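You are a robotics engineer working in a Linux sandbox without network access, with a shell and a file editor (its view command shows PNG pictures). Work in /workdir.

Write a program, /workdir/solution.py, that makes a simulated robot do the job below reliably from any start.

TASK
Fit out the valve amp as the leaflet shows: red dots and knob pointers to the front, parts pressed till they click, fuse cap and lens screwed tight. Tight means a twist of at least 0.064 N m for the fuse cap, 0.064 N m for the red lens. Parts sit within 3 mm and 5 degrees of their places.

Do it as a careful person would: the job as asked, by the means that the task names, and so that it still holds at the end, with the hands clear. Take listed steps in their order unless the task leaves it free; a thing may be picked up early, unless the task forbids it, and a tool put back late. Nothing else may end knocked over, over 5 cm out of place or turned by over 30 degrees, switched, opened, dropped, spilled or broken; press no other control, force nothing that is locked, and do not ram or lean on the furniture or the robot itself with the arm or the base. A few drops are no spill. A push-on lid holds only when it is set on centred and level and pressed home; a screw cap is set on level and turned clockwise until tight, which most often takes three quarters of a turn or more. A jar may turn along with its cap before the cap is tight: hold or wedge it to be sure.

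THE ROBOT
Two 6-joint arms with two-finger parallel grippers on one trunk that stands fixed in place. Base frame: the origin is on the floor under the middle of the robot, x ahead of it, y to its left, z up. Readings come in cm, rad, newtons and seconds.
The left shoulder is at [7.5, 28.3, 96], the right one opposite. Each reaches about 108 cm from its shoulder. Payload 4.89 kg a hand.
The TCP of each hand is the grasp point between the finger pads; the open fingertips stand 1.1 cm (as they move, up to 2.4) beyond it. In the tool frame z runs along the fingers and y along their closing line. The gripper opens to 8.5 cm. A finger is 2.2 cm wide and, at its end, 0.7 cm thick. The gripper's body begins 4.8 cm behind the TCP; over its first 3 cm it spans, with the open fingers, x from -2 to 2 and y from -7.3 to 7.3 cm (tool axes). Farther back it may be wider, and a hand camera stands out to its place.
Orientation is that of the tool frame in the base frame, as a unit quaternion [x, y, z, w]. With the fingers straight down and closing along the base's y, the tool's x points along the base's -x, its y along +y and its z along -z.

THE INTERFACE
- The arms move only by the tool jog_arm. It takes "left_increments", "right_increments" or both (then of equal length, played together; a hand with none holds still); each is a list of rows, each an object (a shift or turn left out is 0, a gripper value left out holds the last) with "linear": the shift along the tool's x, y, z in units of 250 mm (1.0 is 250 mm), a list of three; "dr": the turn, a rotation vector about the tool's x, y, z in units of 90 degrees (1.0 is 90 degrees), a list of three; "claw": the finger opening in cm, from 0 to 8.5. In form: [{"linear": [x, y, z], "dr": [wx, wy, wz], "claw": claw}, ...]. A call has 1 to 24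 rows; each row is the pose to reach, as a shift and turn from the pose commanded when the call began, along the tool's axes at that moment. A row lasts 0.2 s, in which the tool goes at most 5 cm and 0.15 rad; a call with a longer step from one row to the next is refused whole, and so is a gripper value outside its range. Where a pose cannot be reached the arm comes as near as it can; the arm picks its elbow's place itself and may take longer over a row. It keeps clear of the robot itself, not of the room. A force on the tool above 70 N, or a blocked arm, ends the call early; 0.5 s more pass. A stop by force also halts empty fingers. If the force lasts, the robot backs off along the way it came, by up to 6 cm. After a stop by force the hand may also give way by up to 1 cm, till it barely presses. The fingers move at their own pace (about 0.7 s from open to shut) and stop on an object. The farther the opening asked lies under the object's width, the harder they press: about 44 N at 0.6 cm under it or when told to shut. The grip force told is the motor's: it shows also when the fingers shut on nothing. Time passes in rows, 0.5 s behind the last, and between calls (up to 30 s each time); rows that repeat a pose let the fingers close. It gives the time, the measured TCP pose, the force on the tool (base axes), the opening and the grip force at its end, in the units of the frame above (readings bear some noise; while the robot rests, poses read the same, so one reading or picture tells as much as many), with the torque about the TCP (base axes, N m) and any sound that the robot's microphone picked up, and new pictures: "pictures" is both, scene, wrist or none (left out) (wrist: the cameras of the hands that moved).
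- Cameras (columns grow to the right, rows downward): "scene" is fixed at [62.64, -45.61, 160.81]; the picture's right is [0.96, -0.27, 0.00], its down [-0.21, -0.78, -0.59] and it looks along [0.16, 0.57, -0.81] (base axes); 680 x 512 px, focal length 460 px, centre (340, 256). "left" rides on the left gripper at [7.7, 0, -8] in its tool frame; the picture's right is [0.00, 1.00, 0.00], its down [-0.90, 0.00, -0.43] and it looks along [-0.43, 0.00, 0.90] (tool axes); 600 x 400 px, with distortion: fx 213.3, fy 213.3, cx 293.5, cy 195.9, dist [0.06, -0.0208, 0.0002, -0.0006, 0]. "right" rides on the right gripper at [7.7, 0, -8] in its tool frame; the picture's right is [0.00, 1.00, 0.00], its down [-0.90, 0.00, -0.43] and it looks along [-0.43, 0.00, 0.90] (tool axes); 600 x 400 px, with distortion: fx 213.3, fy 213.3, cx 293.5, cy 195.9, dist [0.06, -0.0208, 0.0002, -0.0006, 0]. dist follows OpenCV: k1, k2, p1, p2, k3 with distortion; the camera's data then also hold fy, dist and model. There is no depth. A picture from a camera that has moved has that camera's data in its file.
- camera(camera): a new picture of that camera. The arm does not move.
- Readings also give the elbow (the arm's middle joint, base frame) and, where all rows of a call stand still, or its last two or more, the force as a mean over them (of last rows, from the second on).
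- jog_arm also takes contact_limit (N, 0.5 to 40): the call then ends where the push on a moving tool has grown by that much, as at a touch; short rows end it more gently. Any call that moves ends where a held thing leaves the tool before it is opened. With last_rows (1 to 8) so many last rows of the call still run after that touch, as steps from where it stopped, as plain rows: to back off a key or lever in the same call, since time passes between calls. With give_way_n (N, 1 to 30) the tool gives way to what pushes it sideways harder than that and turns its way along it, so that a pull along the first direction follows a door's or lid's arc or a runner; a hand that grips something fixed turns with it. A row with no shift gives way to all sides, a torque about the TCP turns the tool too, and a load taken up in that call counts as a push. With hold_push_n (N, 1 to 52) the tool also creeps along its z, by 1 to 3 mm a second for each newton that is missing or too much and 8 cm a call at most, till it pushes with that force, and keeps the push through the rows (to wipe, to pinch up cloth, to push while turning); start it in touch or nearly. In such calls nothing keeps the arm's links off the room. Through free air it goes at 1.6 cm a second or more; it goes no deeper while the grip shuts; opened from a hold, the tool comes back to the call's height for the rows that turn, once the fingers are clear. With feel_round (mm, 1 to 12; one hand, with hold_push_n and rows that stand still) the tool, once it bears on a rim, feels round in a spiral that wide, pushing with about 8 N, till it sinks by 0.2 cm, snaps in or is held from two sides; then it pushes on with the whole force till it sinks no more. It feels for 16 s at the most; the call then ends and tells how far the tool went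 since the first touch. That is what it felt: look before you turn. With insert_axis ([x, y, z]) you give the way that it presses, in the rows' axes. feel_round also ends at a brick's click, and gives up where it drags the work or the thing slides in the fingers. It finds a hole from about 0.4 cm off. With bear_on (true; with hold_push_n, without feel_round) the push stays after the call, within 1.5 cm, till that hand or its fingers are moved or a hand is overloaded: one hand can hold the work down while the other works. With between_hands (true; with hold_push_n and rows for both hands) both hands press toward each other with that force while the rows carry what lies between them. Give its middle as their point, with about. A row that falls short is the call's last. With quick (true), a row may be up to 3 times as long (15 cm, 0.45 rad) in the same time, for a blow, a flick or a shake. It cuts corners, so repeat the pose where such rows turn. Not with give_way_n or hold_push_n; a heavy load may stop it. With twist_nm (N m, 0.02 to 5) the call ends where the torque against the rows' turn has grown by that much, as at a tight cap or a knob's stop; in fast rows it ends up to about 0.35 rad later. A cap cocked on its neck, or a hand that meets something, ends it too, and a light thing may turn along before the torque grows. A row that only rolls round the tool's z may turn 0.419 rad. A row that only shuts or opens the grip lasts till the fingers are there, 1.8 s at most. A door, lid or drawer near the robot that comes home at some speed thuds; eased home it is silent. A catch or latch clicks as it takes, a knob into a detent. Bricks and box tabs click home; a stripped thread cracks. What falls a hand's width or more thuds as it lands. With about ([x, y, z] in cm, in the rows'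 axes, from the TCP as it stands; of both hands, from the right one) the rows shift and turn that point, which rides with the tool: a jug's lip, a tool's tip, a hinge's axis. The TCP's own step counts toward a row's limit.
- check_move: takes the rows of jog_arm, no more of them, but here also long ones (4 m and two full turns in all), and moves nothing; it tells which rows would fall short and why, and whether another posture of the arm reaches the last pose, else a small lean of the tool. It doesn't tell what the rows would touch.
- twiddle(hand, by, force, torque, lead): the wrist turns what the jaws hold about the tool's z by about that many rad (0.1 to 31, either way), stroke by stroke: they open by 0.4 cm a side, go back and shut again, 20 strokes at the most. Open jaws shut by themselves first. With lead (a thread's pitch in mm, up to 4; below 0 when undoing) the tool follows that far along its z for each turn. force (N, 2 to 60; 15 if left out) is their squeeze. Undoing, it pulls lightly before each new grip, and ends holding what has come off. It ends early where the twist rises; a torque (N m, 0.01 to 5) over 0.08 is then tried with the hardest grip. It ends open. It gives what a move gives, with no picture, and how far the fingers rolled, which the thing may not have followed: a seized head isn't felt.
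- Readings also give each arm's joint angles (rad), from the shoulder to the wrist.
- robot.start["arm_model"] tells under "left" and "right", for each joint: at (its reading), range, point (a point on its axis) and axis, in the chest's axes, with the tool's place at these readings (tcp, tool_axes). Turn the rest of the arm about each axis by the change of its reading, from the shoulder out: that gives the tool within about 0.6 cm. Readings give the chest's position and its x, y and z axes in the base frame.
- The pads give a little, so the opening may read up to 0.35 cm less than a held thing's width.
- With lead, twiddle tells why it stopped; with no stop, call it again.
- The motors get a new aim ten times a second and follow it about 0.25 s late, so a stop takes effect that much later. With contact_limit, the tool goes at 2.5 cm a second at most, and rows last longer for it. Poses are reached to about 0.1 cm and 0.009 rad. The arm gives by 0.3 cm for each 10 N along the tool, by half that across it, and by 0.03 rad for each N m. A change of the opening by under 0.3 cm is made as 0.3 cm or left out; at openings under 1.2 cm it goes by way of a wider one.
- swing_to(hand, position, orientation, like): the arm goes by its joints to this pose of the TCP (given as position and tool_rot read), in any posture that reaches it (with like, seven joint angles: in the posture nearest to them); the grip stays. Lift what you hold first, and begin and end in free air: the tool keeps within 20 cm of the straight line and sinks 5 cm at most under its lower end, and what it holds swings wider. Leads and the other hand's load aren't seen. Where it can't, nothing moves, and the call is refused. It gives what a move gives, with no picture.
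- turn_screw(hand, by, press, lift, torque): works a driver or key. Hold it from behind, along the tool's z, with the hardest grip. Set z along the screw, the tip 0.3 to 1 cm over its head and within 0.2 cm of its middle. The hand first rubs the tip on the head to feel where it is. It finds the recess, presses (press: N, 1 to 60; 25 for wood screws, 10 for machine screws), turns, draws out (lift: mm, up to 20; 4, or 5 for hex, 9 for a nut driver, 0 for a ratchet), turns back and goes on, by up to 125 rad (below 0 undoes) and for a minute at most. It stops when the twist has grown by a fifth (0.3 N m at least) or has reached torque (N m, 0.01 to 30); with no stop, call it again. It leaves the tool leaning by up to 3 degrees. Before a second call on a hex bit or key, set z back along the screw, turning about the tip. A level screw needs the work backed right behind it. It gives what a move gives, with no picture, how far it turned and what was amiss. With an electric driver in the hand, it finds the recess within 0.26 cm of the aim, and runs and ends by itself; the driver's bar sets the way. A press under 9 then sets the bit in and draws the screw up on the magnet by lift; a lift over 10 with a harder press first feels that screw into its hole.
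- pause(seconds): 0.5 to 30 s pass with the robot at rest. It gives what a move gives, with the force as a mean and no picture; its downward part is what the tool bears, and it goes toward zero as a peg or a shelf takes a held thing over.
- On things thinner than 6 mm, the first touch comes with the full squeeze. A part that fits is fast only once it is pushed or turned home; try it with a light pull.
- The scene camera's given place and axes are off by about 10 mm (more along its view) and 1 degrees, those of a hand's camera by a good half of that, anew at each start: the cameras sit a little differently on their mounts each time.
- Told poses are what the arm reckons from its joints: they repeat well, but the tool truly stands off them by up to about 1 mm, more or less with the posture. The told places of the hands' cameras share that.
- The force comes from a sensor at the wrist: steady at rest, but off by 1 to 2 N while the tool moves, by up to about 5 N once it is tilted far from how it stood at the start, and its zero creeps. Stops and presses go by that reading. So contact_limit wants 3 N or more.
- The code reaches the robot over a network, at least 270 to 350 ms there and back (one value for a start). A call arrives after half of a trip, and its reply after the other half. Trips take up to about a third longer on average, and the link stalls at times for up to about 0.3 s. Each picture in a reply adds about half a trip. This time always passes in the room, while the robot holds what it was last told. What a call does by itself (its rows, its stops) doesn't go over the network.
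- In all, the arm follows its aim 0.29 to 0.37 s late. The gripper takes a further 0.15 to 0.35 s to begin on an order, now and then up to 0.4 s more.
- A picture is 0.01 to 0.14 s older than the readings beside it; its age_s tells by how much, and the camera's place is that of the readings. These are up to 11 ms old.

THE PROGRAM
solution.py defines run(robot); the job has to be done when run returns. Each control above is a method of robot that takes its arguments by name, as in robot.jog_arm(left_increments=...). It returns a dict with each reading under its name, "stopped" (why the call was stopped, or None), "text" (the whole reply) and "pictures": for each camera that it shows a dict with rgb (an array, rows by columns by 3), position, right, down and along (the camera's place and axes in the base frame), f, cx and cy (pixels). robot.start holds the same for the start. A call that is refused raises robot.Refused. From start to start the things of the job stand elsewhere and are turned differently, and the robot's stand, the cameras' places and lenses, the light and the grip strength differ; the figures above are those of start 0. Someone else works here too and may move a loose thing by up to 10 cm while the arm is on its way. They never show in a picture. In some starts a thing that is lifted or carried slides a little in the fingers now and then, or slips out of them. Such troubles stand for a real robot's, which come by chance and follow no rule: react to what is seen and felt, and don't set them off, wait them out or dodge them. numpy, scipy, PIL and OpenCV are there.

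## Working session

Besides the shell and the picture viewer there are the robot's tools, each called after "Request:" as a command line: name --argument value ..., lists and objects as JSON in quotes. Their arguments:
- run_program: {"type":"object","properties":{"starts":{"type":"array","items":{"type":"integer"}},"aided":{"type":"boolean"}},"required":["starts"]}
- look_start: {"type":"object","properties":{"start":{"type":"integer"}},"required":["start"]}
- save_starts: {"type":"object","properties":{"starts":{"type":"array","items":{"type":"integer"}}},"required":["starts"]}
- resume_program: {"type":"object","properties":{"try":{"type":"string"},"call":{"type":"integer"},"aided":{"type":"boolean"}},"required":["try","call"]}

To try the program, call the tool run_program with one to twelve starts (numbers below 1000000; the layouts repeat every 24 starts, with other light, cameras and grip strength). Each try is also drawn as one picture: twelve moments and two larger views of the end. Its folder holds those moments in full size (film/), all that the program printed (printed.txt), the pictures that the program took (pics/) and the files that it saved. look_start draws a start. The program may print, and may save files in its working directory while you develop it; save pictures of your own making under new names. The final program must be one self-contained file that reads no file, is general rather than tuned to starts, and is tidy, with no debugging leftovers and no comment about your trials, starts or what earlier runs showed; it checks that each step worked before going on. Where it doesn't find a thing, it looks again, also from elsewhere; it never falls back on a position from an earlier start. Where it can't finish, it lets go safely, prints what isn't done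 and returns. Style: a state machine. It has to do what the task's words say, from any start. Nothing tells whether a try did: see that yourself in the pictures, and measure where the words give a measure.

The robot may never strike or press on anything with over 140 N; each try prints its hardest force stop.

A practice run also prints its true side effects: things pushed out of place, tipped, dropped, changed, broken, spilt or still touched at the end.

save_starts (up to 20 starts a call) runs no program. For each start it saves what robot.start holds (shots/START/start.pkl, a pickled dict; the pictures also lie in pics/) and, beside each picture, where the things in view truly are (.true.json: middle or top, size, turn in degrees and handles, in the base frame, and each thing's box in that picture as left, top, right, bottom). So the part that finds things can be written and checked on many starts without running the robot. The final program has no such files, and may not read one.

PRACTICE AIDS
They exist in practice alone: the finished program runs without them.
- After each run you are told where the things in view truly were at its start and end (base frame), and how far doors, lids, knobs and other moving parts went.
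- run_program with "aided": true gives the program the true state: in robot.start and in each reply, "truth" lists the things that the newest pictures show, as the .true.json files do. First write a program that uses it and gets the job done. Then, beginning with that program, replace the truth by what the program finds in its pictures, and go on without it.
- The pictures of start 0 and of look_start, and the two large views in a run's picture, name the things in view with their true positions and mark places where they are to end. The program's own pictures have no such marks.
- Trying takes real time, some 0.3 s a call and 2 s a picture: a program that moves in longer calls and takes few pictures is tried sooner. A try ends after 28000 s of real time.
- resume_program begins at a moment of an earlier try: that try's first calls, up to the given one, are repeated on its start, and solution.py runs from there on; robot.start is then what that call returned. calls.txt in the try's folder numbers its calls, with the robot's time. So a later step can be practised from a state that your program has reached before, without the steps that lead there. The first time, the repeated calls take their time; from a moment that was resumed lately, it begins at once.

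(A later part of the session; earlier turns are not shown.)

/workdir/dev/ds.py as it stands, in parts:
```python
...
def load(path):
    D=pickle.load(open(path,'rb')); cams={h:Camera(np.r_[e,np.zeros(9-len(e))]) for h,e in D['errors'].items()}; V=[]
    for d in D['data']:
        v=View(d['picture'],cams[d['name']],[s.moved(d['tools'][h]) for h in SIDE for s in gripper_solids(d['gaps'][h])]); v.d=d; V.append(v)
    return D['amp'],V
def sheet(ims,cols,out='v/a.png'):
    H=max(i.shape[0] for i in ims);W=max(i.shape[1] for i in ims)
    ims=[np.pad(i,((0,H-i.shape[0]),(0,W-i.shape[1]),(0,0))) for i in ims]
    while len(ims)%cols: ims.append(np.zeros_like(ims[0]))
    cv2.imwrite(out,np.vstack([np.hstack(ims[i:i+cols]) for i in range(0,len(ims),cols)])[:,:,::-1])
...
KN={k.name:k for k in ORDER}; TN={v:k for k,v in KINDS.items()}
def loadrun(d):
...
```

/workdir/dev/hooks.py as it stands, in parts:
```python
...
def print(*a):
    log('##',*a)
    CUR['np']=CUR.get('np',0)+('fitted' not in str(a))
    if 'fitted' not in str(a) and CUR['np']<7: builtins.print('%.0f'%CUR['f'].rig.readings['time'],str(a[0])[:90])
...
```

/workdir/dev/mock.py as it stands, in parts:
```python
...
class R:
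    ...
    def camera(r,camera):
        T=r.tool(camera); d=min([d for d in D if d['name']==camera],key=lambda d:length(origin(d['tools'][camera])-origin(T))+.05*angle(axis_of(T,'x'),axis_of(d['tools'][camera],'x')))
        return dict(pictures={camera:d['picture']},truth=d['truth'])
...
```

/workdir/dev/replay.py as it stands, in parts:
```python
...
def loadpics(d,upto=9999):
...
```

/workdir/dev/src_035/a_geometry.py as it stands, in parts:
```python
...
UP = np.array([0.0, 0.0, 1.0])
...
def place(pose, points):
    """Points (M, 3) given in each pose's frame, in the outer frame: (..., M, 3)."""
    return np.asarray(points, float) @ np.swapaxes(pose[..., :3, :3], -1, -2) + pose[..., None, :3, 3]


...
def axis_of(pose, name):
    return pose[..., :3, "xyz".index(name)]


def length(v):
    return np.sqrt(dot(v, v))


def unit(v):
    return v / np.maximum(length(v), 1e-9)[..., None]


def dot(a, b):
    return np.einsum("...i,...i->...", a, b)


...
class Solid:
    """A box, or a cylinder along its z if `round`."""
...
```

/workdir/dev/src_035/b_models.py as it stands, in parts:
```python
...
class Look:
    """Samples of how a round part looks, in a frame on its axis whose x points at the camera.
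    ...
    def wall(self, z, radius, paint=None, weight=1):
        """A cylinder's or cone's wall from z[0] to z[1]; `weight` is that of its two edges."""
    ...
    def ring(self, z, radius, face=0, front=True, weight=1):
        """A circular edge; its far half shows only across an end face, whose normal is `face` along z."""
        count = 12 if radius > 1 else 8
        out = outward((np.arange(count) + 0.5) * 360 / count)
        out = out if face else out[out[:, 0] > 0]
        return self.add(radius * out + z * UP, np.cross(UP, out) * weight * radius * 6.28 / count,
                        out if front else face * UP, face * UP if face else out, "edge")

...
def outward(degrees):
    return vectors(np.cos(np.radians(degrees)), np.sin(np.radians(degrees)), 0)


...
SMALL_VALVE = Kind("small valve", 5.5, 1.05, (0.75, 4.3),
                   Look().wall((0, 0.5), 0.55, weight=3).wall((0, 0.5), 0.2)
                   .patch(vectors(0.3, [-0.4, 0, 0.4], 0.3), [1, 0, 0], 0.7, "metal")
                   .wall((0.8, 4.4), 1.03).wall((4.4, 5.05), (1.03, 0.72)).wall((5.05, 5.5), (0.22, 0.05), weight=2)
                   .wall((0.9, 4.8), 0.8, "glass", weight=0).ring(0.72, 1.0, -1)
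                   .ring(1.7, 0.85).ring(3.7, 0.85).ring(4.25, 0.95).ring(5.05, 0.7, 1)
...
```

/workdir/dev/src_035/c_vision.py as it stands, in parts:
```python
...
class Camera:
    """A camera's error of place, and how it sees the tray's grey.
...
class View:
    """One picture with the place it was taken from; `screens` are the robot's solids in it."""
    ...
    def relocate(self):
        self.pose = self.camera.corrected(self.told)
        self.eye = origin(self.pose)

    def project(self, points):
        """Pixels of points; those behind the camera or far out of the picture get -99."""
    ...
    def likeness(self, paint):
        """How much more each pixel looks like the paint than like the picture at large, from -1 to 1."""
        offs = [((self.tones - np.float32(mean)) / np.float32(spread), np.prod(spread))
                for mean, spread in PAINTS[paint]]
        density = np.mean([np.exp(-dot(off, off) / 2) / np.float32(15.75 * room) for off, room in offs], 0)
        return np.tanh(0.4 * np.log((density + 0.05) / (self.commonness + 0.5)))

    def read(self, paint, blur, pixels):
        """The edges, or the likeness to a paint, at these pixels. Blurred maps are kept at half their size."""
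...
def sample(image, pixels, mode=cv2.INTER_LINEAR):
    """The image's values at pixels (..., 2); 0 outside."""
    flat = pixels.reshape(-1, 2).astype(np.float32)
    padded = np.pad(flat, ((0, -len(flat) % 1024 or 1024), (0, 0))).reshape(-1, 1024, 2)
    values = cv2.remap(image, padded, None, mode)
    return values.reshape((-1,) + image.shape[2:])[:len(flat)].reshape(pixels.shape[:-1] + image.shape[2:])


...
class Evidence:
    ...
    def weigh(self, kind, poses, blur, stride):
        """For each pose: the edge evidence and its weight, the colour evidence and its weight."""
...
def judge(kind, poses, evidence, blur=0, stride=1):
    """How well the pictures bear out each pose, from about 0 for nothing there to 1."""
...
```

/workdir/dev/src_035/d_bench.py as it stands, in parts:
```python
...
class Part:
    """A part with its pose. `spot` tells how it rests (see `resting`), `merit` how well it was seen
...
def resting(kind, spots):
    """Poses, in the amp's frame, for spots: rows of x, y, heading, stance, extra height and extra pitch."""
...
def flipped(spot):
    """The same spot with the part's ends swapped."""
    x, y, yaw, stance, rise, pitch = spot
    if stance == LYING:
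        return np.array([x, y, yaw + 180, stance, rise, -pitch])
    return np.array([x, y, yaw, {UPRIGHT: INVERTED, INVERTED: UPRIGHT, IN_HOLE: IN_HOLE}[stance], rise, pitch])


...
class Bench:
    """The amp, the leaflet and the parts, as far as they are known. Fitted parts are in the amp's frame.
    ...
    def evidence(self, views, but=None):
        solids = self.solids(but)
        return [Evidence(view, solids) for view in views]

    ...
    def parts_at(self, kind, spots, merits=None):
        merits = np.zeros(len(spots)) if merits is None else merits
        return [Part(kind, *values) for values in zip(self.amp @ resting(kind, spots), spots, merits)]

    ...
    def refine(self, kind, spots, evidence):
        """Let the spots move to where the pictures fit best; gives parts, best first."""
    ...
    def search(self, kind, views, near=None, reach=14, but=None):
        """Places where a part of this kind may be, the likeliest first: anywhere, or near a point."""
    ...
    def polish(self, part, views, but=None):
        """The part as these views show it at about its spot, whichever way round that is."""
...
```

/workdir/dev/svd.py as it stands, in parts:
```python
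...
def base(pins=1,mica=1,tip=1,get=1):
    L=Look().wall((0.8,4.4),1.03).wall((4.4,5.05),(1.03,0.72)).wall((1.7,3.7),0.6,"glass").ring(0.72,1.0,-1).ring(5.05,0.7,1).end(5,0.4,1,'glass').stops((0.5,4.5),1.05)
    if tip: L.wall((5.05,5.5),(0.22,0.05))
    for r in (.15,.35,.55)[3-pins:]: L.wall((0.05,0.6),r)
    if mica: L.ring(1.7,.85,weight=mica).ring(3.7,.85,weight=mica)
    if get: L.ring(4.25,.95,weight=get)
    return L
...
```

```bash
cd /workdir && ls -t dev/*.py | head -60 | tr '\n' ' '; grep -l "SMALL_VALVE" dev/*.py | tr '\n' ' '; grep -n "FOAM" src/b_models.py | head -5
```

```text
dev/replay.py dev/pics.py dev/lastpics.py dev/final_036.py dev/x_slipoff.py dev/hooks.py dev/t2.py dev/doteval.py dev/dotset.py dev/ds.py dev/caleval.py dev/calset.py dev/c155.py dev/marks3.py dev/marks2.py dev/octslip.py dev/stands.py dev/octal.py dev/starts.py dev/x_tiny.py dev/drops.py dev/x_drop.py dev/deadends.py dev/routes.py dev/x_undo.py dev/sveval.py dev/svset.py dev/plantest.py dev/sub.py dev/slipeval.py dev/slips3.py dev/markeval.py dev/marks.py dev/yaws.py dev/slips2.py dev/t1.py dev/paint.py dev/stock.py dev/det.py dev/heldm.py dev/svd.py dev/sv.py dev/svt.py dev/learn.py dev/flat.py dev/shields2.py dev/shields.py dev/groups.py dev/x_tw.py dev/x_screw.py dev/slips.py dev/x_truthheld.py dev/mock.py dev/showdet.py dev/recal.py dev/gt.py dev/x_survey.py dev/amps.py dev/e6.py dev/e5.py dev/ds.py dev/final_036.py dev/sv.py dev/svd.py dev/svset.py dev/svt.py dev/t1.py dev/x_tiny.py 6:TABLE, TRAY, FOAM = -5.7, -5.2, -4.0
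11:BIG_FOAM, SMALL_FOAM = box((-2.7, 9.5), (19.5, 37.5), (TRAY, FOAM)), box((-10.3, -5.7), (20.5, 36.5), (TRAY, -4.3))
14:    PLATE, TRANSFORMER, BIG_FOAM, SMALL_FOAM, FUSE_BLOCK,
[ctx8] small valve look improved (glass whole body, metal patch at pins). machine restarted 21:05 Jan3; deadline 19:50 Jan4
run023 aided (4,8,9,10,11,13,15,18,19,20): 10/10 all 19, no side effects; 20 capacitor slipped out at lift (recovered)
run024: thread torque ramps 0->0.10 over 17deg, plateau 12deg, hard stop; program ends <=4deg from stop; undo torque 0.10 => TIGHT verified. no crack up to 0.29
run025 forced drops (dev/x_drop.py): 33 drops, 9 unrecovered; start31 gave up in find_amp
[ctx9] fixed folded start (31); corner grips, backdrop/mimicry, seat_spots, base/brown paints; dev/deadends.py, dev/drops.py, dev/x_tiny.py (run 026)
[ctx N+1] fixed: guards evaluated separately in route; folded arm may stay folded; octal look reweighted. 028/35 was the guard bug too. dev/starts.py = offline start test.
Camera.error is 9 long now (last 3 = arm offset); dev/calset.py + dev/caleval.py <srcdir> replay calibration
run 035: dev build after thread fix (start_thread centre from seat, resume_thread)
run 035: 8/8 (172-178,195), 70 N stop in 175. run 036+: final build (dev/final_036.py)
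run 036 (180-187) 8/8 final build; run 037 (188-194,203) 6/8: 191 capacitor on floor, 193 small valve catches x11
```

```bash
cd /workdir && cat dev/svset.py; echo ------; cat dev/sveval.py; ls -la dev/*.pkl; nproc; free -g
```

```text
exec(open('dev/ds.py').read())
import os
OUT=[]
for d in sorted(glob.glob('runs/02[0-9]_start*')):
    if not os.path.exists(d+'/shots.pkl'): continue
    D,V=loadrun(d.split('/')[1]); groups=[]
    for v in V:
        x=v.d
        if x['state']=='inspect' and x['part'] and x['part'][0]=='small valve':
            if groups and x['time']-groups[-1][-1].d['time']<12 and groups[-1][-1] is prev: groups[-1].append(v)
            else: groups.append([v])
        prev=v
    for W in groups:
        x=W[0].d; p=Part(SMALL_VALVE,x['part'][1],x['part'][2]); t=tnear(W[-1],p)
        if t and length(p.middle-t['centre'])<3 and len(W)>1:
            OUT.append(dict(run=d[5:],time=x['time'],amp=x['amp'],part=x['part'],t=t,loose=x['loose'],fitted=x['fitted'],views=[dict(pic=v.d['picture'],name=v.d['name'],err=v.camera.error,grey=v.camera.grey,tools=v.d['tools'],gaps=v.d['gaps']) for v in W[:4]]))
pickle.dump(OUT,open('dev/svset.pkl','wb'))
print(len(OUT),[(o['run'][2:],int(o['time']),o['t']['yaw'],o['t']['tilt']) for o in OUT if o['t']['tilt']>20])
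------
exec(open('dev/ds.py').read()); np.set_printoptions(precision=2,suppress=True,linewidth=200)
def mk(o):
    p=dict(o['pic']); p['rgb']=cv2.imdecode(p['rgb'],1)
    return View(p,Camera(o['err'],o['grey']),[s.moved(o['tools'][h]) for h in SIDE for s in gripper_solids(o['gaps'][h])],o['tools'][o['name']])
SV=pickle.load(open('dev/svset.pkl','rb'))
def setup(o):
    b=Bench(); b.amp=o['amp']; b.unseen=None; b.loose=[Part(KN[n],P,s) for n,P,s in o['loose']]; b.fitted=[Part(KN[n],P) for n,P in o['fitted']]
    p=min(b.loose,key=lambda q:length(origin(q.pose)-origin(o['part'][1])))
    return b,p,[mk(v) for v in o['views']],place(inverse(b.amp),[o['t']['centre']])[0]
def truepose(o,flip=0):
    t=o['t']; return shift(*t['centre'])@turn('z',t['yaw']+90+180*flip)@turn('y',t['tilt'] if t['tilt']>20 else 0)@shift(z=-2.75)
def canon(v,P):
    F=aimed(origin(P),axis_of(P,'z'),v.eye-origin(P)); U,Z=np.meshgrid(np.arange(-2,2,.04),np.arange(6.5,-1,-.04))
    pts=place(F,vectors(0,U,Z).reshape(-1,3)); px=v.project(pts); d=v.project(pts+.1*axis_of(P,'z'))-px; x,y=d.T; e=sample(v.edges,px)
    al=((e[:,0]*(y*y-x*x)-e[:,1]*2*x*y)/(x*x+y*y+1e-9)).reshape(U.shape)
    return sample(v.rgb,px).reshape(U.shape+(3,)),al,sample(v.likeness('glass').astype(np.float32),px).reshape(U.shape),sample(v.tones,px)[:,0].reshape(U.shape),abs(dot(unit(v.eye-origin(P)),axis_of(P,'z')))
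-rw-r--r-- 1 agent agent      635 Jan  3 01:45 dev/cal0.pkl
-rw-r--r-- 1 agent agent  4519823 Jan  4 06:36 dev/calset.pkl
-rw-r--r-- 1 agent agent 22130405 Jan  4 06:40 dev/dotset0.pkl
-rw-r--r-- 1 agent agent 24138889 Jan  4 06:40 dev/dotset1.pkl
-rw-r--r-- 1 agent agent 25006669 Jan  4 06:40 dev/dotset2.pkl
-rw-r--r-- 1 agent agent 38303111 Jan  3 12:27 dev/groups.pkl
-rw-r--r-- 1 agent agent    62499 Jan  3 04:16 dev/gt.pkl
-rw-r--r-- 1 agent agent 21373414 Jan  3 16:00 dev/marks.pkl
-rw-r--r-- 1 agent agent 77836764 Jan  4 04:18 dev/marks2.pkl
-rw-r--r-- 1 agent agent 87780235 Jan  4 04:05 dev/slips.pkl
-rw-r--r-- 1 agent agent    32602 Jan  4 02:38 dev/starts.pkl
-rw-r--r-- 1 agent agent  7563495 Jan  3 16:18 dev/svset.pkl
2
               total        used        free      shared  buff/cache   available
Mem:               3           0           3           0           0           3
Swap:              0           0           0
```

```bash
cd /workdir && cat > dev/lyset.py <<'EOF'
exec(open('dev/replay.py').read())
OUT=[]
def pack(v): 
    return dict(rgb=v.rgb,told=v.told,lens=v.lens,err=v.camera.error,grey=v.camera.grey,screens=[(s.pose,s.half,*[getattr(s,f) for f in list(s.__dataclass_fields__)[2:]]) for s in v.screens],tool=v.tool)
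for d in sorted(glob.glob('runs/0[23]*_start*')):
    if not os.path.exists(d+'/shots.pkl') or not os.path.exists(d+'/log.txt') or '155' in d: continue
    L=[]
    for line in open(d+'/log.txt'):
        m=re.match(r' *(\d+) +exam . (\d) small valve \[([^\]]*)\] m([.\d]+)(.*)',line)
        if m and int(m[2]):
            s=np.array(m[3].split(),float)
            if s[3]==1 and not re.search(r'tilt(0|43)\b',m[5]): L.append((int(m[1]),int(m[2]),s))
    if not L: continue
    D,V=loadrun(d[5:]); seen=[]
    for t,n,s in L:
        if sum(length(s[:2]-o[:2])<1.6 for o in seen)>=2: continue
        seen.append(s)
        W=[v for v in V if v.d['time']<t+.6][-n:]; x=W[0].d
        OUT.append(dict(run=d[5:],time=t,amp=x['amp'],spot=s,loose=[l for l in x['loose'] if not(l[0]=='small valve' and length(l[2][:2]-s[:2])<4.5)],fitted=x['fitted'],views=[pack(v) for v in W]))
b,V=loadpics('037_start193',560)
OUT.append(dict(run='037_start193',time=523,amp=b.amp,spot=np.array([-9.67,25.74,255.73,1,0,0]),loose=[],fitted=[],views=[pack(V[n]) for n in (523,526,529,532)]))
OUT.append(dict(run='037_start193',time=488,amp=b.amp,spot=np.array([-11.9,27.4,195.9,1,0,0]),loose=[],fitted=[],views=[pack(V[n]) for n in (488,491,494,497,500,503)]))
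pickle.dump(OUT,open('dev/lyset.pkl','wb'))
for i,o in enumerate(OUT): print(i,o['run'],o['time'],o['spot'],len(o['views']))
EOF
export OMP_NUM_THREADS=1; time python dev/lyset.py
```

```text
0 022_start1 155 [-11.9  27.5  17.2   1.    0.1   1.1] 3
1 022_start1 1004 [-11.8  27.5  17.5   1.    0.1   0.8] 3
2 022_start1 1215 [-8.9 28.  29.3  1.  -0.1 -2.2] 2
3 022_start1 1262 [-6.3 28.2 52.   1.   0.1 -2.5] 2
4 022_start1 1309 [-5.3 28.1 -3.8  1.  -0.1 -0.2] 6
5 022_start1 1370 [ -9.5  35.  273.    1.    0.1  -2.1] 6
6 022_start7 166 [ -6.5  17.1 227.9   1.   -0.1  -0.7] 6
7 022_start7 950 [ -6.4  17.1 227.7   1.   -0.   -0.7] 6
8 022_start7 1398 [  5.9  21.1 179.3   1.   -0.    3.7] 5
9 022_start7 1438 [  5.9  21.1 179.3   1.   -0.1   2.1] 5
10 025_start25 151 [-11.1  28.  386.3   1.   -0.1   0.2] 6
11 025_start25 855 [-11.2  27.6 378.3   1.   -0.1   0.7] 6
12 025_start25 934 [ -3.8  24.7 436.    1.   -0.    3.7] 6
13 025_start25 969 [ -4.   24.1 616.1   1.   -0.1  -2.9] 6
14 025_start25 1040 [-8.9 28.  89.3  1.  -0.1  1.6] 5
15 025_start34 825 [  8.4 -34.3 273.8   1.   -0.1  -0.6] 5
16 025_start39 980 [ -3.6  20.5 354.9   1.   -0.1  -0.4] 6
17 025_start39 1073 [ -3.7  20.4 352.4   1.   -0.   -3.5] 6
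18 028_start31 211 [  2.1  25.2 540.7   1.   -0.2  -5.9] 6
19 028_start31 3367 [ -9.8  31.  167.6   1.    0.1   3.3] 3
20 028_start32 244 [-3.6 24.6 94.5  1.   0.  -1.8] 3
21 028_start32 434 [-3.9 24.5 93.4  1.   0.  -2.8] 3
22 029_start121 139 [-12.   27.5 195.1   1.   -0.   -1.2] 3
23 029_start121 1208 [-12.   27.4 195.5   1.    0.   -0.1] 3
24 029_start127 164 [ -5.3  17.6 207.2   1.   -0.    1.1] 3
25 029_start127 872 [ -5.3  17.6 206.9   1.    0.    1.9] 3
26 029_start127 939 [ -9.5  24.4 449.8   1.   -0.    0.8] 6
27 029_start127 1059 [ -9.2  24.3 450.4   1.   -0.1  -0.4] 6
28 031_start145 158 [-12.   27.4 196.6   1.    0.1  -2. ] 3
29 031_start145 829 [-11.9  27.4 195.9   1.    0.1  -1.3] 3
30 035_start175 167 [ -5.2  17.6 207.6   1.   -0.    2.4] 4
31 035_start175 858 [ -5.3  17.6 207.3   1.   -0.1   0.8] 4
32 035_start175 908 [-8.5 33.  89.6  1.  -0.1 -0.4] 3
33 035_start175 966 [ -9.   26.2 270.3   1.   -0.1  -2.5] 4
34 037_start193 523 [ -9.67  25.74 255.73   1.     0.     0.  ] 4
35 037_start193 488 [-11.9  27.4 195.9   1.    0.    0. ] 6
real	0m12.512s
user	0m11.352s
sys	0m1.021s
```

```bash
cd /workdir && cat > dev/lyeval.py <<'EOF'
exec(open('/workdir/dev/ds.py').read())
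LY=pickle.load(open('/workdir/dev/lyset.pkl','rb'))
def mk(o):
    v=View.__new__(View); v.rgb,v.told,v.lens,v.tool=o['rgb'],o['told'],o['lens'],o['tool']; v.camera=Camera(o['err'],o['grey'])
    v.screens=[Solid(*s) for s in o['screens']]; v.size,v.maps=np.array(v.rgb.shape[1::-1]),{}; v.relocate(); return v
def setup(o):
    b=Bench(); b.amp=o['amp']; b.unseen=None; b.loose=[Part(KN[n],P,s) for n,P,s in o['loose']]; b.fitted=[Part(KN[n],P) for n,P in o['fitted']]
    p=b.parts_at(SMALL_VALVE,o['spot'][None])[0]; b.loose.append(p)
    return b,p,[mk(v) for v in o['views']]
def canon(v,P,res=.05):
    c=place(P,[2.75*UP])[0]; n=unit(v.eye-c); a=axis_of(P,'z'); up=unit(a-dot(a,n)*n); side=np.cross(up,n)
    U,Z=np.meshgrid(np.arange(-1.8,1.8,res),np.arange(3.8,-3.8,-res))
    im=sample(v.rgb,v.project(c+U[...,None]*side+Z[...,None]*up),cv2.INTER_CUBIC)
    return np.ascontiguousarray(np.clip(im*(135/v.camera.grey),0,255).astype(np.uint8))
EOF
cat > /tmp/t2.py <<'EOF'
exec(open('/workdir/dev/lyeval.py').read())
ims=[];R={}
for i,o in enumerate(LY):
    b,p,W=setup(o); f=b.polish(p,W); R[i]=f.spot
    print(i,f.spot,'%.2f %.3f'%(f.merit,f.lead))
    c=np.array([dot(unit(v.eye-f.middle),axis_of(f.pose,'z')) for v in W])
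    row=[canon(W[k],f.pose) for k in (c.argmin(),np.abs(c).argmin(),c.argmax())]
    im=np.ascontiguousarray(np.pad(np.hstack(row),((2,2),(4,4),(0,0)))); cv2.putText(im,str(i),(5,16),0,.55,(255,255,0),2); ims.append(im)
sheet(ims,6); pickle.dump(R,open('/tmp/lyfit.pkl','wb'))
EOF
export OMP_NUM_THREADS=1; time python /tmp/t2.py
```

```text
0 [-11.78  27.51 195.92   1.     0.08  -2.7 ] 0.37 0.095
1 [-11.72  27.52 196.17   1.     0.06  -0.1 ] 0.39 0.085
2 [-8.9  27.99 31.24  1.   -0.03 -0.94] 0.52 0.180
3 [ -5.58  29.02 242.84   1.    -0.09  -2.1 ] 0.16 0.058
4 [-5.23 28.07 -3.04  1.   -0.13  0.72] 0.22 0.038
5 [ -9.46  33.9  268.8    1.     0.03  -1.79] 0.45 0.113
6 [ -5.83  17.42 212.52   1.    -0.03  -0.21] 0.26 0.057
7 [ -6.2   17.09 229.4    1.    -0.04  -1.66] 0.25 0.018
8 [  5.93  21.11 178.86   1.    -0.02   3.13] 0.34 0.087
9 [  5.87  21.1  178.42   1.    -0.03  -0.43] 0.35 0.081
10 [-11.83  27.46 559.43   1.     0.09  -5.56] 0.23 0.016
11 [-11.17  27.63 379.02   1.    -0.07  -0.68] 0.24 0.022
12 [ -3.81  24.6  437.28   1.    -0.01   1.73] 0.23 0.010
13 [ -3.97  24.17 616.05   1.    -0.07  -3.53] 0.21 0.007
14 [-8.92 28.05 88.35  1.   -0.12  1.22] 0.32 0.049
15 [  8.37 -34.32 273.94   1.    -0.11  -0.06] 0.41 0.064
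16 [ -3.65  20.43 355.23   1.    -0.11  -0.21] 0.19 0.033
17 [ -3.67  20.37 352.11   1.    -0.04  -4.4 ] 0.20 0.055
18 [  2.03  25.22 539.79   1.    -0.17  -3.6 ] 0.32 0.031
19 [ -8.93  31.06 166.06   1.     0.07  -2.48] 0.25 0.084
20 [-3.64 24.5  92.93  1.   -0.1  -2.9 ] 0.26 0.036
21 [-3.87 24.51 92.64  1.   -0.03 -0.73] 0.24 0.016
22 [-11.94  27.43 195.7    1.     0.03  -0.23] 0.32 0.055
23 [-11.97  27.45 195.15   1.     0.06  -0.12] 0.31 0.047
24 [ -5.29  17.59 206.61   1.    -0.01   0.99] 0.27 0.080
25 [ -5.25  17.61 207.07   1.     0.02   1.42] 0.30 0.041
26 [ -9.53  24.37 450.06   1.    -0.    -0.14] 0.37 0.016
27 [ -9.17  24.34 450.42   1.    -0.13  -1.38] 0.29 0.015
28 [-11.94  27.45 195.63   1.     0.05  -0.34] 0.31 0.067
29 [-11.94  27.43 195.55   1.     0.13  -1.33] 0.30 0.023
30 [ -5.25  17.61 206.96   1.     0.     2.02] 0.26 0.072
31 [ -5.35  17.55 206.98   1.    -0.06   0.19] 0.30 0.069
32 [-8.54 33.07 90.31  1.   -0.05 -1.94] 0.41 0.045
33 [ -8.92  26.19 268.87   1.    -0.11  -2.89] 0.41 0.044
34 [ -9.61  26.25 435.21   1.    -0.06   3.82] 0.29 0.044
35 [-11.17  27.69 375.34   1.     0.03   4.64] 0.23 0.009
real	0m17.388s
user	0m16.760s
sys	0m0.564s
```

View /workdir/v/a.png

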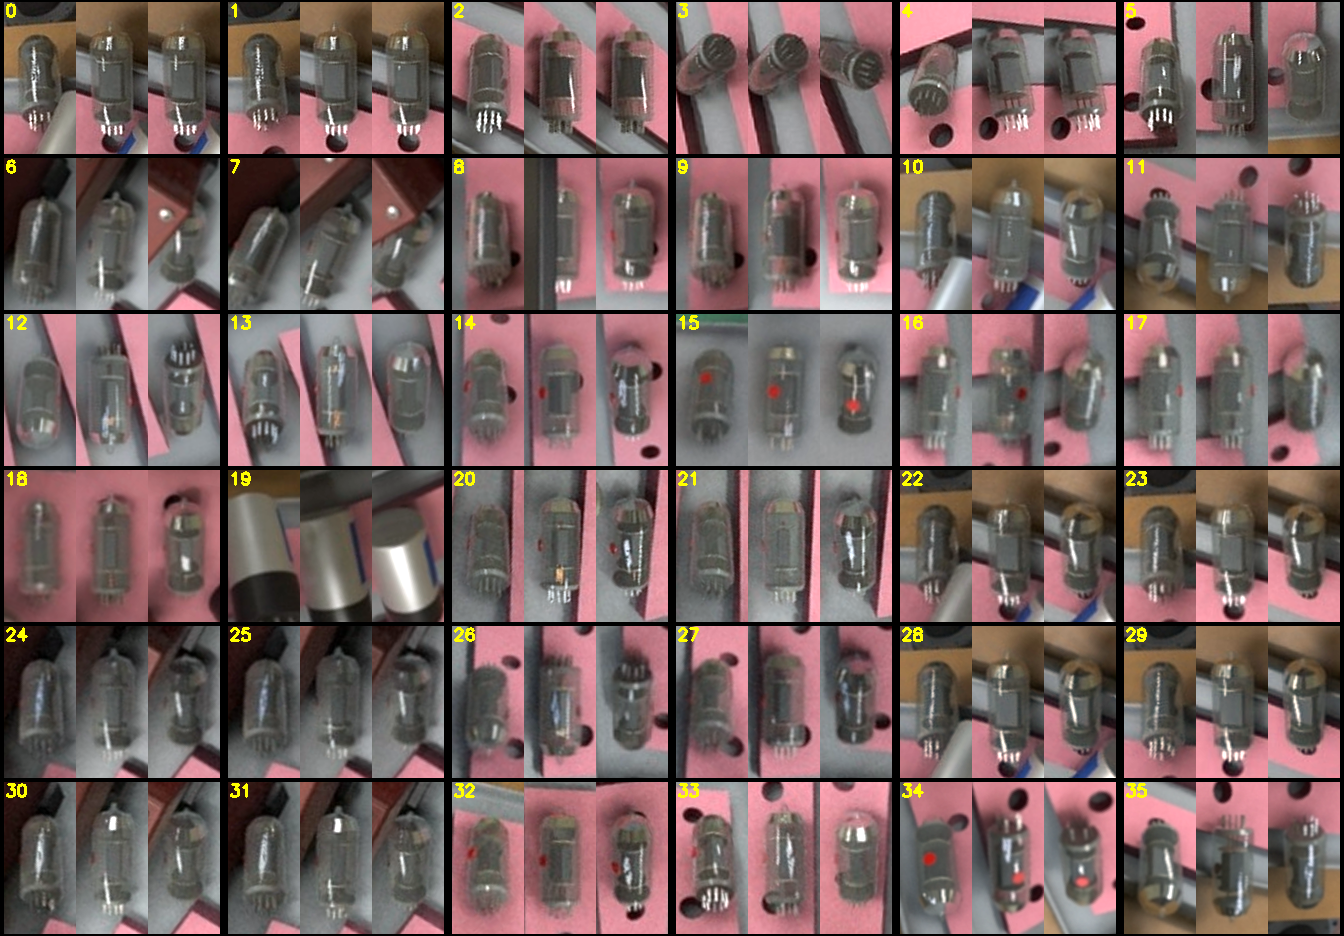

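```bash
cd /workdir && cat > /tmp/t3.py <<'EOF'
exec(open('/workdir/dev/lyeval.py').read())
R=pickle.load(open('/tmp/lyfit.pkl','rb')); P={}
for i,o in enumerate(LY):
    if i in (3,19): continue
    b,p,W=setup(o); s=flipped(R[i]) if i in (11,12,26,34,35) else R[i]
    if i in (6,7): s=np.array([-5.3,17.6,207,1,0,0])
    ev=b.evidence(W,p); along=np.r_[outward(s[2])[:2],0,0,0,0]
    f=b.refine(SMALL_VALVE,np.array([s+k*along for k in (-1,-.5,0,0,.5,1)]) if i not in (6,7) else np.array([s]*2),ev)[0]
    g=b.refine(SMALL_VALVE,np.array([flipped(f.spot+k*along) for k in (-1,-.5,0,0,.5,1)]),ev)[0]
    P[i]=(f.spot,g.spot); print(i,'%.2f %.2f'%(f.merit,g.merit),'shift %.2f'%dot(g.middle-f.middle,axis_of(f.pose,'z')),f.spot)
pickle.dump(P,open('dev/lyfit.pkl','wb'))
EOF
cat > /tmp/t4.py <<'EOF'
exec(open('/workdir/dev/lyeval.py').read())
P=pickle.load(open('dev/lyfit.pkl','rb')); B={0:[],1:[],2:[]}
for i,(s,w) in P.items():
    b,p,W=setup(LY[i]); T=b.amp@resting(SMALL_VALVE,[s])[0]
    for v in W:
        c=place(T,[2.75*UP])[0]; n=unit(v.eye-c); a=axis_of(T,'z'); co=dot(a,n); up=unit(a-co*n); side=np.cross(up,n); res=.025
        U,Z=np.meshgrid(np.arange(-1.6,1.6,res),np.arange(3.6,-3.6,-res)); pts=c+U[...,None]*side+Z[...,None]*up
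        px=v.project(pts); d=v.project(pts+.1*up)-px; x,y=d[...,0],d[...,1]; e=sample(v.edges,px)
        al=(e[...,0]*(y*y-x*x)-e[...,1]*2*x*y)/(x*x+y*y+1e-9)
        k=0 if co<-.42 else 2 if co>.42 else 1 if abs(co)<.33 else None
        if k is not None: B[k].append([sample(v.tones,px)[...,0]+.9,np.maximum(al,0)*1.5,np.maximum(-al,0)*1.5,.5+.5*sample(v.likeness('glass').astype(np.float32),px),np.abs(sample(v.texture,px)[...,0])])
ims=[]
for k in B:
    print(k,len(B[k]))
    for m in np.mean(B[k],0):
        im=np.repeat((np.clip(m,0,1)*255).astype(np.uint8)[...,None],3,2)
        for z in np.arange(0,5.6,.5): r=int((3.6-(z-2.75))/.025); im[r,:8 if z%1==0 else 4]=(255,255,0)
        ims.append(im)
sheet(ims,5); im=cv2.imread('v/a.png'); cv2.imwrite('v/a.png',cv2.resize(im,None,fx=1.3,fy=1.3))
EOF
export OMP_NUM_THREADS=1; python /tmp/t3.py; python /tmp/t4.py
```

```text
0 0.37 0.27 shift 0.03 [-11.77  27.52 195.78   1.     0.09  -2.24]
1 0.39 0.31 shift 0.07 [-11.71  27.54 195.7    1.     0.06  -0.49]
2 0.51 0.32 shift -0.34 [-8.9  27.99 31.44  1.   -0.02 -1.7 ]
4 0.22 0.25 shift -0.16 [-5.16 28.06 -3.07  1.   -0.11  3.82]
5 0.45 0.37 shift -0.62 [ -9.46  33.91 268.86   1.     0.02  -1.97]
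6 0.30 0.23 shift -0.45 [ -5.29  17.64 206.84   1.     0.05   0.57]
7 0.37 0.25 shift -0.09 [ -5.26  17.56 207.3    1.    -0.02   1.63]
8 0.35 0.27 shift -0.52 [  5.91  21.11 179.23   1.    -0.08   0.93]
9 0.36 0.28 shift -0.57 [  5.88  21.11 178.73   1.    -0.03  -0.04]
10 0.26 0.21 shift -0.68 [-11.81  27.5  556.97   1.     0.12  -4.77]
11 0.22 0.24 shift -0.54 [-11.71  27.5  554.18   1.     0.01  -0.87]
12 0.22 0.23 shift -0.47 [ -4.    24.17 616.46   1.    -0.05  -0.66]
13 0.21 0.21 shift -0.50 [ -3.97  24.15 616.     1.    -0.09  -3.27]
14 0.32 0.27 shift -0.49 [-8.92 28.02 88.3   1.   -0.14  1.75]
15 0.41 0.35 shift -0.51 [  8.37 -34.33 273.65   1.    -0.1   -0.47]
16 0.19 0.16 shift -0.61 [ -3.64  20.42 355.06   1.    -0.1   -0.86]
17 0.20 0.15 shift -0.57 [ -3.68  20.36 352.06   1.    -0.06  -3.77]
18 0.33 0.28 shift -0.65 [  2.02  25.2  539.21   1.    -0.1   -2.44]
20 0.26 0.21 shift 0.11 [-3.65 24.54 93.27  1.   -0.09 -4.63]
21 0.24 0.20 shift -0.01 [-3.82 24.48 92.74  1.   -0.12 -2.75]
22 0.32 0.26 shift -0.83 [-11.95  27.45 195.56   1.     0.03   0.03]
23 0.32 0.27 shift -0.83 [-11.97  27.45 195.85   1.     0.06  -0.03]
24 0.27 0.20 shift -0.05 [ -5.29  17.6  206.53   1.    -0.01   0.51]
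25 0.31 0.28 shift -0.01 [ -5.31  17.58 206.21   1.    -0.02  -0.89]
26 0.36 0.35 shift -0.59 [ -9.52  23.81 629.89   1.    -0.06  -0.03]
27 0.30 0.27 shift -0.54 [ -9.17  24.51 449.95   1.    -0.1    0.77]
28 0.31 0.28 shift -0.84 [-11.95  27.45 196.52   1.     0.06  -0.89]
29 0.30 0.28 shift -0.79 [-11.95  27.44 196.     1.     0.12  -1.22]
30 0.27 0.20 shift 0.07 [ -5.25  17.61 207.14   1.     0.01   2.25]
31 0.30 0.24 shift -0.56 [ -5.33  17.57 207.27   1.    -0.03   0.77]
32 0.41 0.36 shift -0.59 [-8.54 33.07 90.31  1.   -0.05 -1.94]
33 0.41 0.37 shift -0.54 [ -8.92  26.18 269.09   1.    -0.13  -3.7 ]
34 0.25 0.30 shift -0.50 [ -9.68  25.73 616.88   1.    -0.08  -3.86]
35 0.22 0.23 shift -0.69 [-11.82  27.5  554.81   1.     0.13  -7.87]
0 41
1 71
2 36
```

View /workdir/v/a.png

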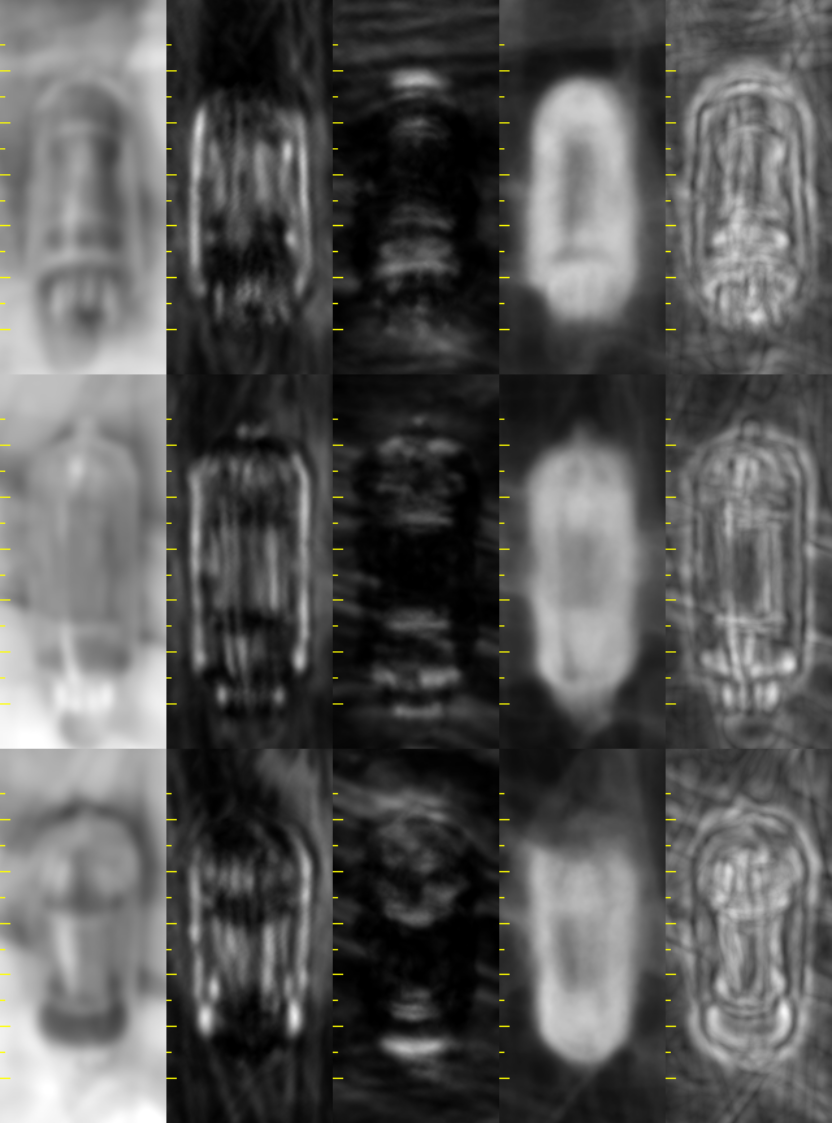

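```bash
cd /workdir && sed -n 30,60p src/b_models.py; cat > /tmp/t5.py <<'EOF'
exec(open('/workdir/dev/lyeval.py').read())
P=pickle.load(open('dev/lyfit.pkl','rb')); F={}
for z in np.arange(0,5.6,.1).round(1):
    for r in (.5,.7,.85,1.0):
        F[f'ring({z}, {r})']=1; F[f'ring({z}, {r}, {1 if z>2.7 else -1}, front=False)']=1
    for r in (.15,.3,.45,.55,.7,.8,.9,1.03): F[f'wall(({z}, {z+.3:.1f}), {r})']=1
K={f:replace(SMALL_VALVE,look=eval('Look().'+f)) for f in F}
S={}
for i,(s,w) in P.items():
    b,p,W=setup(LY[i]); T=b.amp@resting(SMALL_VALVE,[s,w]); ev=b.evidence(W,p)
    S[i]=(np.array([dot(unit(v.eye-place(T[0],[2.75*UP])[0]),axis_of(T[0],'z')) for v in W]),np.array([[e.weigh(k,T,0,1)[:2] for e in ev] for k in K.values()]),judge(SMALL_VALVE,T,ev))
pickle.dump((list(F),S),open('/tmp/feat.pkl','wb'))
EOF
cat > /tmp/t6.py <<'EOF'
import pickle,numpy as np
np.set_printoptions(precision=2,suppress=True,linewidth=200)
F,S=pickle.load(open('/tmp/feat.pkl','rb')); I=list(S)
X=np.array([(lambda t:t[:,0]/(t[:,1]+10))(S[i][1].sum(1)) for i in I]); D=X[...,0]-X[...,1]; base=np.array([S[i][2][0]-S[i][2][1] for i in I])
print('base',base.mean()/base.std())
t=D.mean(0)/(D.std(0)+.03)
for k in np.argsort(-np.abs(t))[:25]: print(F[k],'t %.2f right %.2f wrong %.2f'%(t[k],X[:,k,0].mean(),X[:,k,1].mean()))
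def greedy(rows,n):
    cur=base*4; ch=[]
    for _ in range(n):
        C=cur[:,None]+np.c_[D,-D]; q=C[rows].mean(0)/(C[rows].std(0)+.05); k=q.argmax(); ch.append(k); cur=C[:,k]
    return ch,cur
for n in (1,2,3,4,5,6,8):
    ch,cur=greedy(np.arange(len(I)),n)
    groups=np.array_split(np.arange(len(I)),8); cv=np.concatenate([greedy(np.setdiff1d(np.arange(len(I)),g),n)[1][g] for g in groups])
    print(n,'t %.2f min %.2f'%(cur.mean()/cur.std(),cur.min()),'cv t %.2f min %.2f'%(cv.mean()/cv.std(),cv.min()),('-' if ch[-1]>=len(F) else '+')+F[ch[-1]%len(F)])
EOF
export OMP_NUM_THREADS=1; time python /tmp/t5.py; python /tmp/t6.py
```

```text
LEAFLET_ZONE = box((0, 10), (-26, 28), (0, 31)).moved(shift(13, 0, TABLE) @ turn("y", 30))


# ---------------------------------------------------------------- the parts

class Look:
    """Samples of how a round part looks, in a frame on its axis whose x points at the camera.

    A sample is a point, a vector and two normals; it shows if either normal faces the camera. For
    an edge the vector is its stretch of that edge, for a patch of colour its normal times its area.
    A dome's samples are offsets from its middle, in a frame that is tipped up towards the camera."""

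    def __init__(self):
        self.rows, self.glossy = [], False

    def add(self, points, vector, normal, other, paint, dome=np.nan):
        for row in zip(*np.broadcast_arrays(points, vector, normal, other)):
            self.rows.append((np.array(row), paint, dome, self.glossy))
        return self

    def wall(self, z, radius, paint=None, weight=1):
        """A cylinder's or cone's wall from z[0] to z[1]; `weight` is that of its two edges."""
        count = int(np.clip(round((z[1] - z[0]) / 0.7), 1, 6))
        share = (np.arange(count) + 0.5) / count
        low, high = np.broadcast_to(radius, 2)
        heights, radii, step = z[0] + share * (z[1] - z[0]), low + share * (high - low), (z[1] - z[0]) / count
        for side in (-1, 1) if weight else ():
            stretch = weight * np.array([0, side * (high - low) / count, step])
            self.add(vectors(0, side * radii, heights), stretch, UP, -UP, "edge")
        for out in outward([-42, 0, 42]) if paint else ():
            self.add(radii[:, None] * out + heights[:, None] * UP, 0.8 * out * step * low, out, out, paint)
base 0.9673880051471012
ring(4.4, 0.7) t -1.24 right -0.07 wrong 0.15
wall((4.3, 4.6), 0.7) t 1.20 right 0.12 wrong -0.04
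ring(4.5, 0.7) t -1.09 right -0.06 wrong 0.12
wall((4.2, 4.5), 0.7) t 1.05 right 0.12 wrong -0.01
ring(1.7, 0.5) t 1.04 right 0.06 wrong -0.06
ring(0.8, 0.85) t 1.03 right 0.19 wrong 0.04
ring(4.1, 0.85) t -1.03 right -0.00 wrong 0.14
ring(3.3, 0.7) t -1.02 right -0.10 wrong 0.06
ring(1.7, 0.7) t 1.02 right 0.11 wrong -0.05
wall((4.4, 4.7), 0.7) t 1.02 right 0.12 wrong -0.02
ring(3.2, 0.7) t -1.00 right -0.12 wrong 0.01
ring(3.3, 0.85) t -1.00 right -0.11 wrong 0.04
ring(4.3, 0.7) t -0.98 right -0.03 wrong 0.12
ring(3.7, 0.7) t 0.94 right 0.10 wrong -0.03
ring(0.6, 0.7) t 0.94 right 0.20 wrong 0.03
wall((0.2, 0.5), 0.7) t -0.94 right -0.03 wrong 0.10
wall((0.1, 0.4), 0.8) t -0.93 right 0.01 wrong 0.12
ring(3.3, 0.7, 1, front=False) t -0.93 right -0.07 wrong 0.06
ring(1.6, 0.5) t 0.92 right 0.09 wrong -0.04
wall((0.3, 0.6), 1.03) t -0.92 right 0.07 wrong 0.21
ring(3.3, 0.85, 1, front=False) t -0.91 right -0.10 wrong 0.02
ring(1.6, 0.85) t 0.90 right 0.09 wrong -0.04
wall((0.1, 0.4), 0.7) t -0.88 right -0.02 wrong 0.10
wall((4.3, 4.6), 1.03) t 0.87 right 0.25 wrong 0.11
ring(1.7, 0.85) t 0.87 right 0.10 wrong -0.04
1 t 1.90 min -0.17 cv t 1.90 min -0.17 -ring(4.4, 0.7)
2 t 2.28 min -0.07 cv t 1.54 min -0.42 +wall((4.4, 4.7), 0.7)
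3 t 2.92 min -0.09 cv t 1.60 min -0.44 -ring(0.5, 0.5, -1, front=False)
4 t 3.80 min 0.20 cv t 1.43 min -0.41 -wall((5.0, 5.3), 0.8)
5 t 4.25 min 0.29 cv t 1.75 min -0.21 +ring(1.6, 0.85, -1, front=False)
6 t 5.36 min 0.25 cv t 1.82 min -0.17 +wall((2.2, 2.5), 0.15)
8 t 6.99 min 0.49 cv t 1.67 min -0.55 -wall((2.0, 2.3), 0.7)
real	0m50.612s
user	0m49.405s
sys	0m0.697s
```

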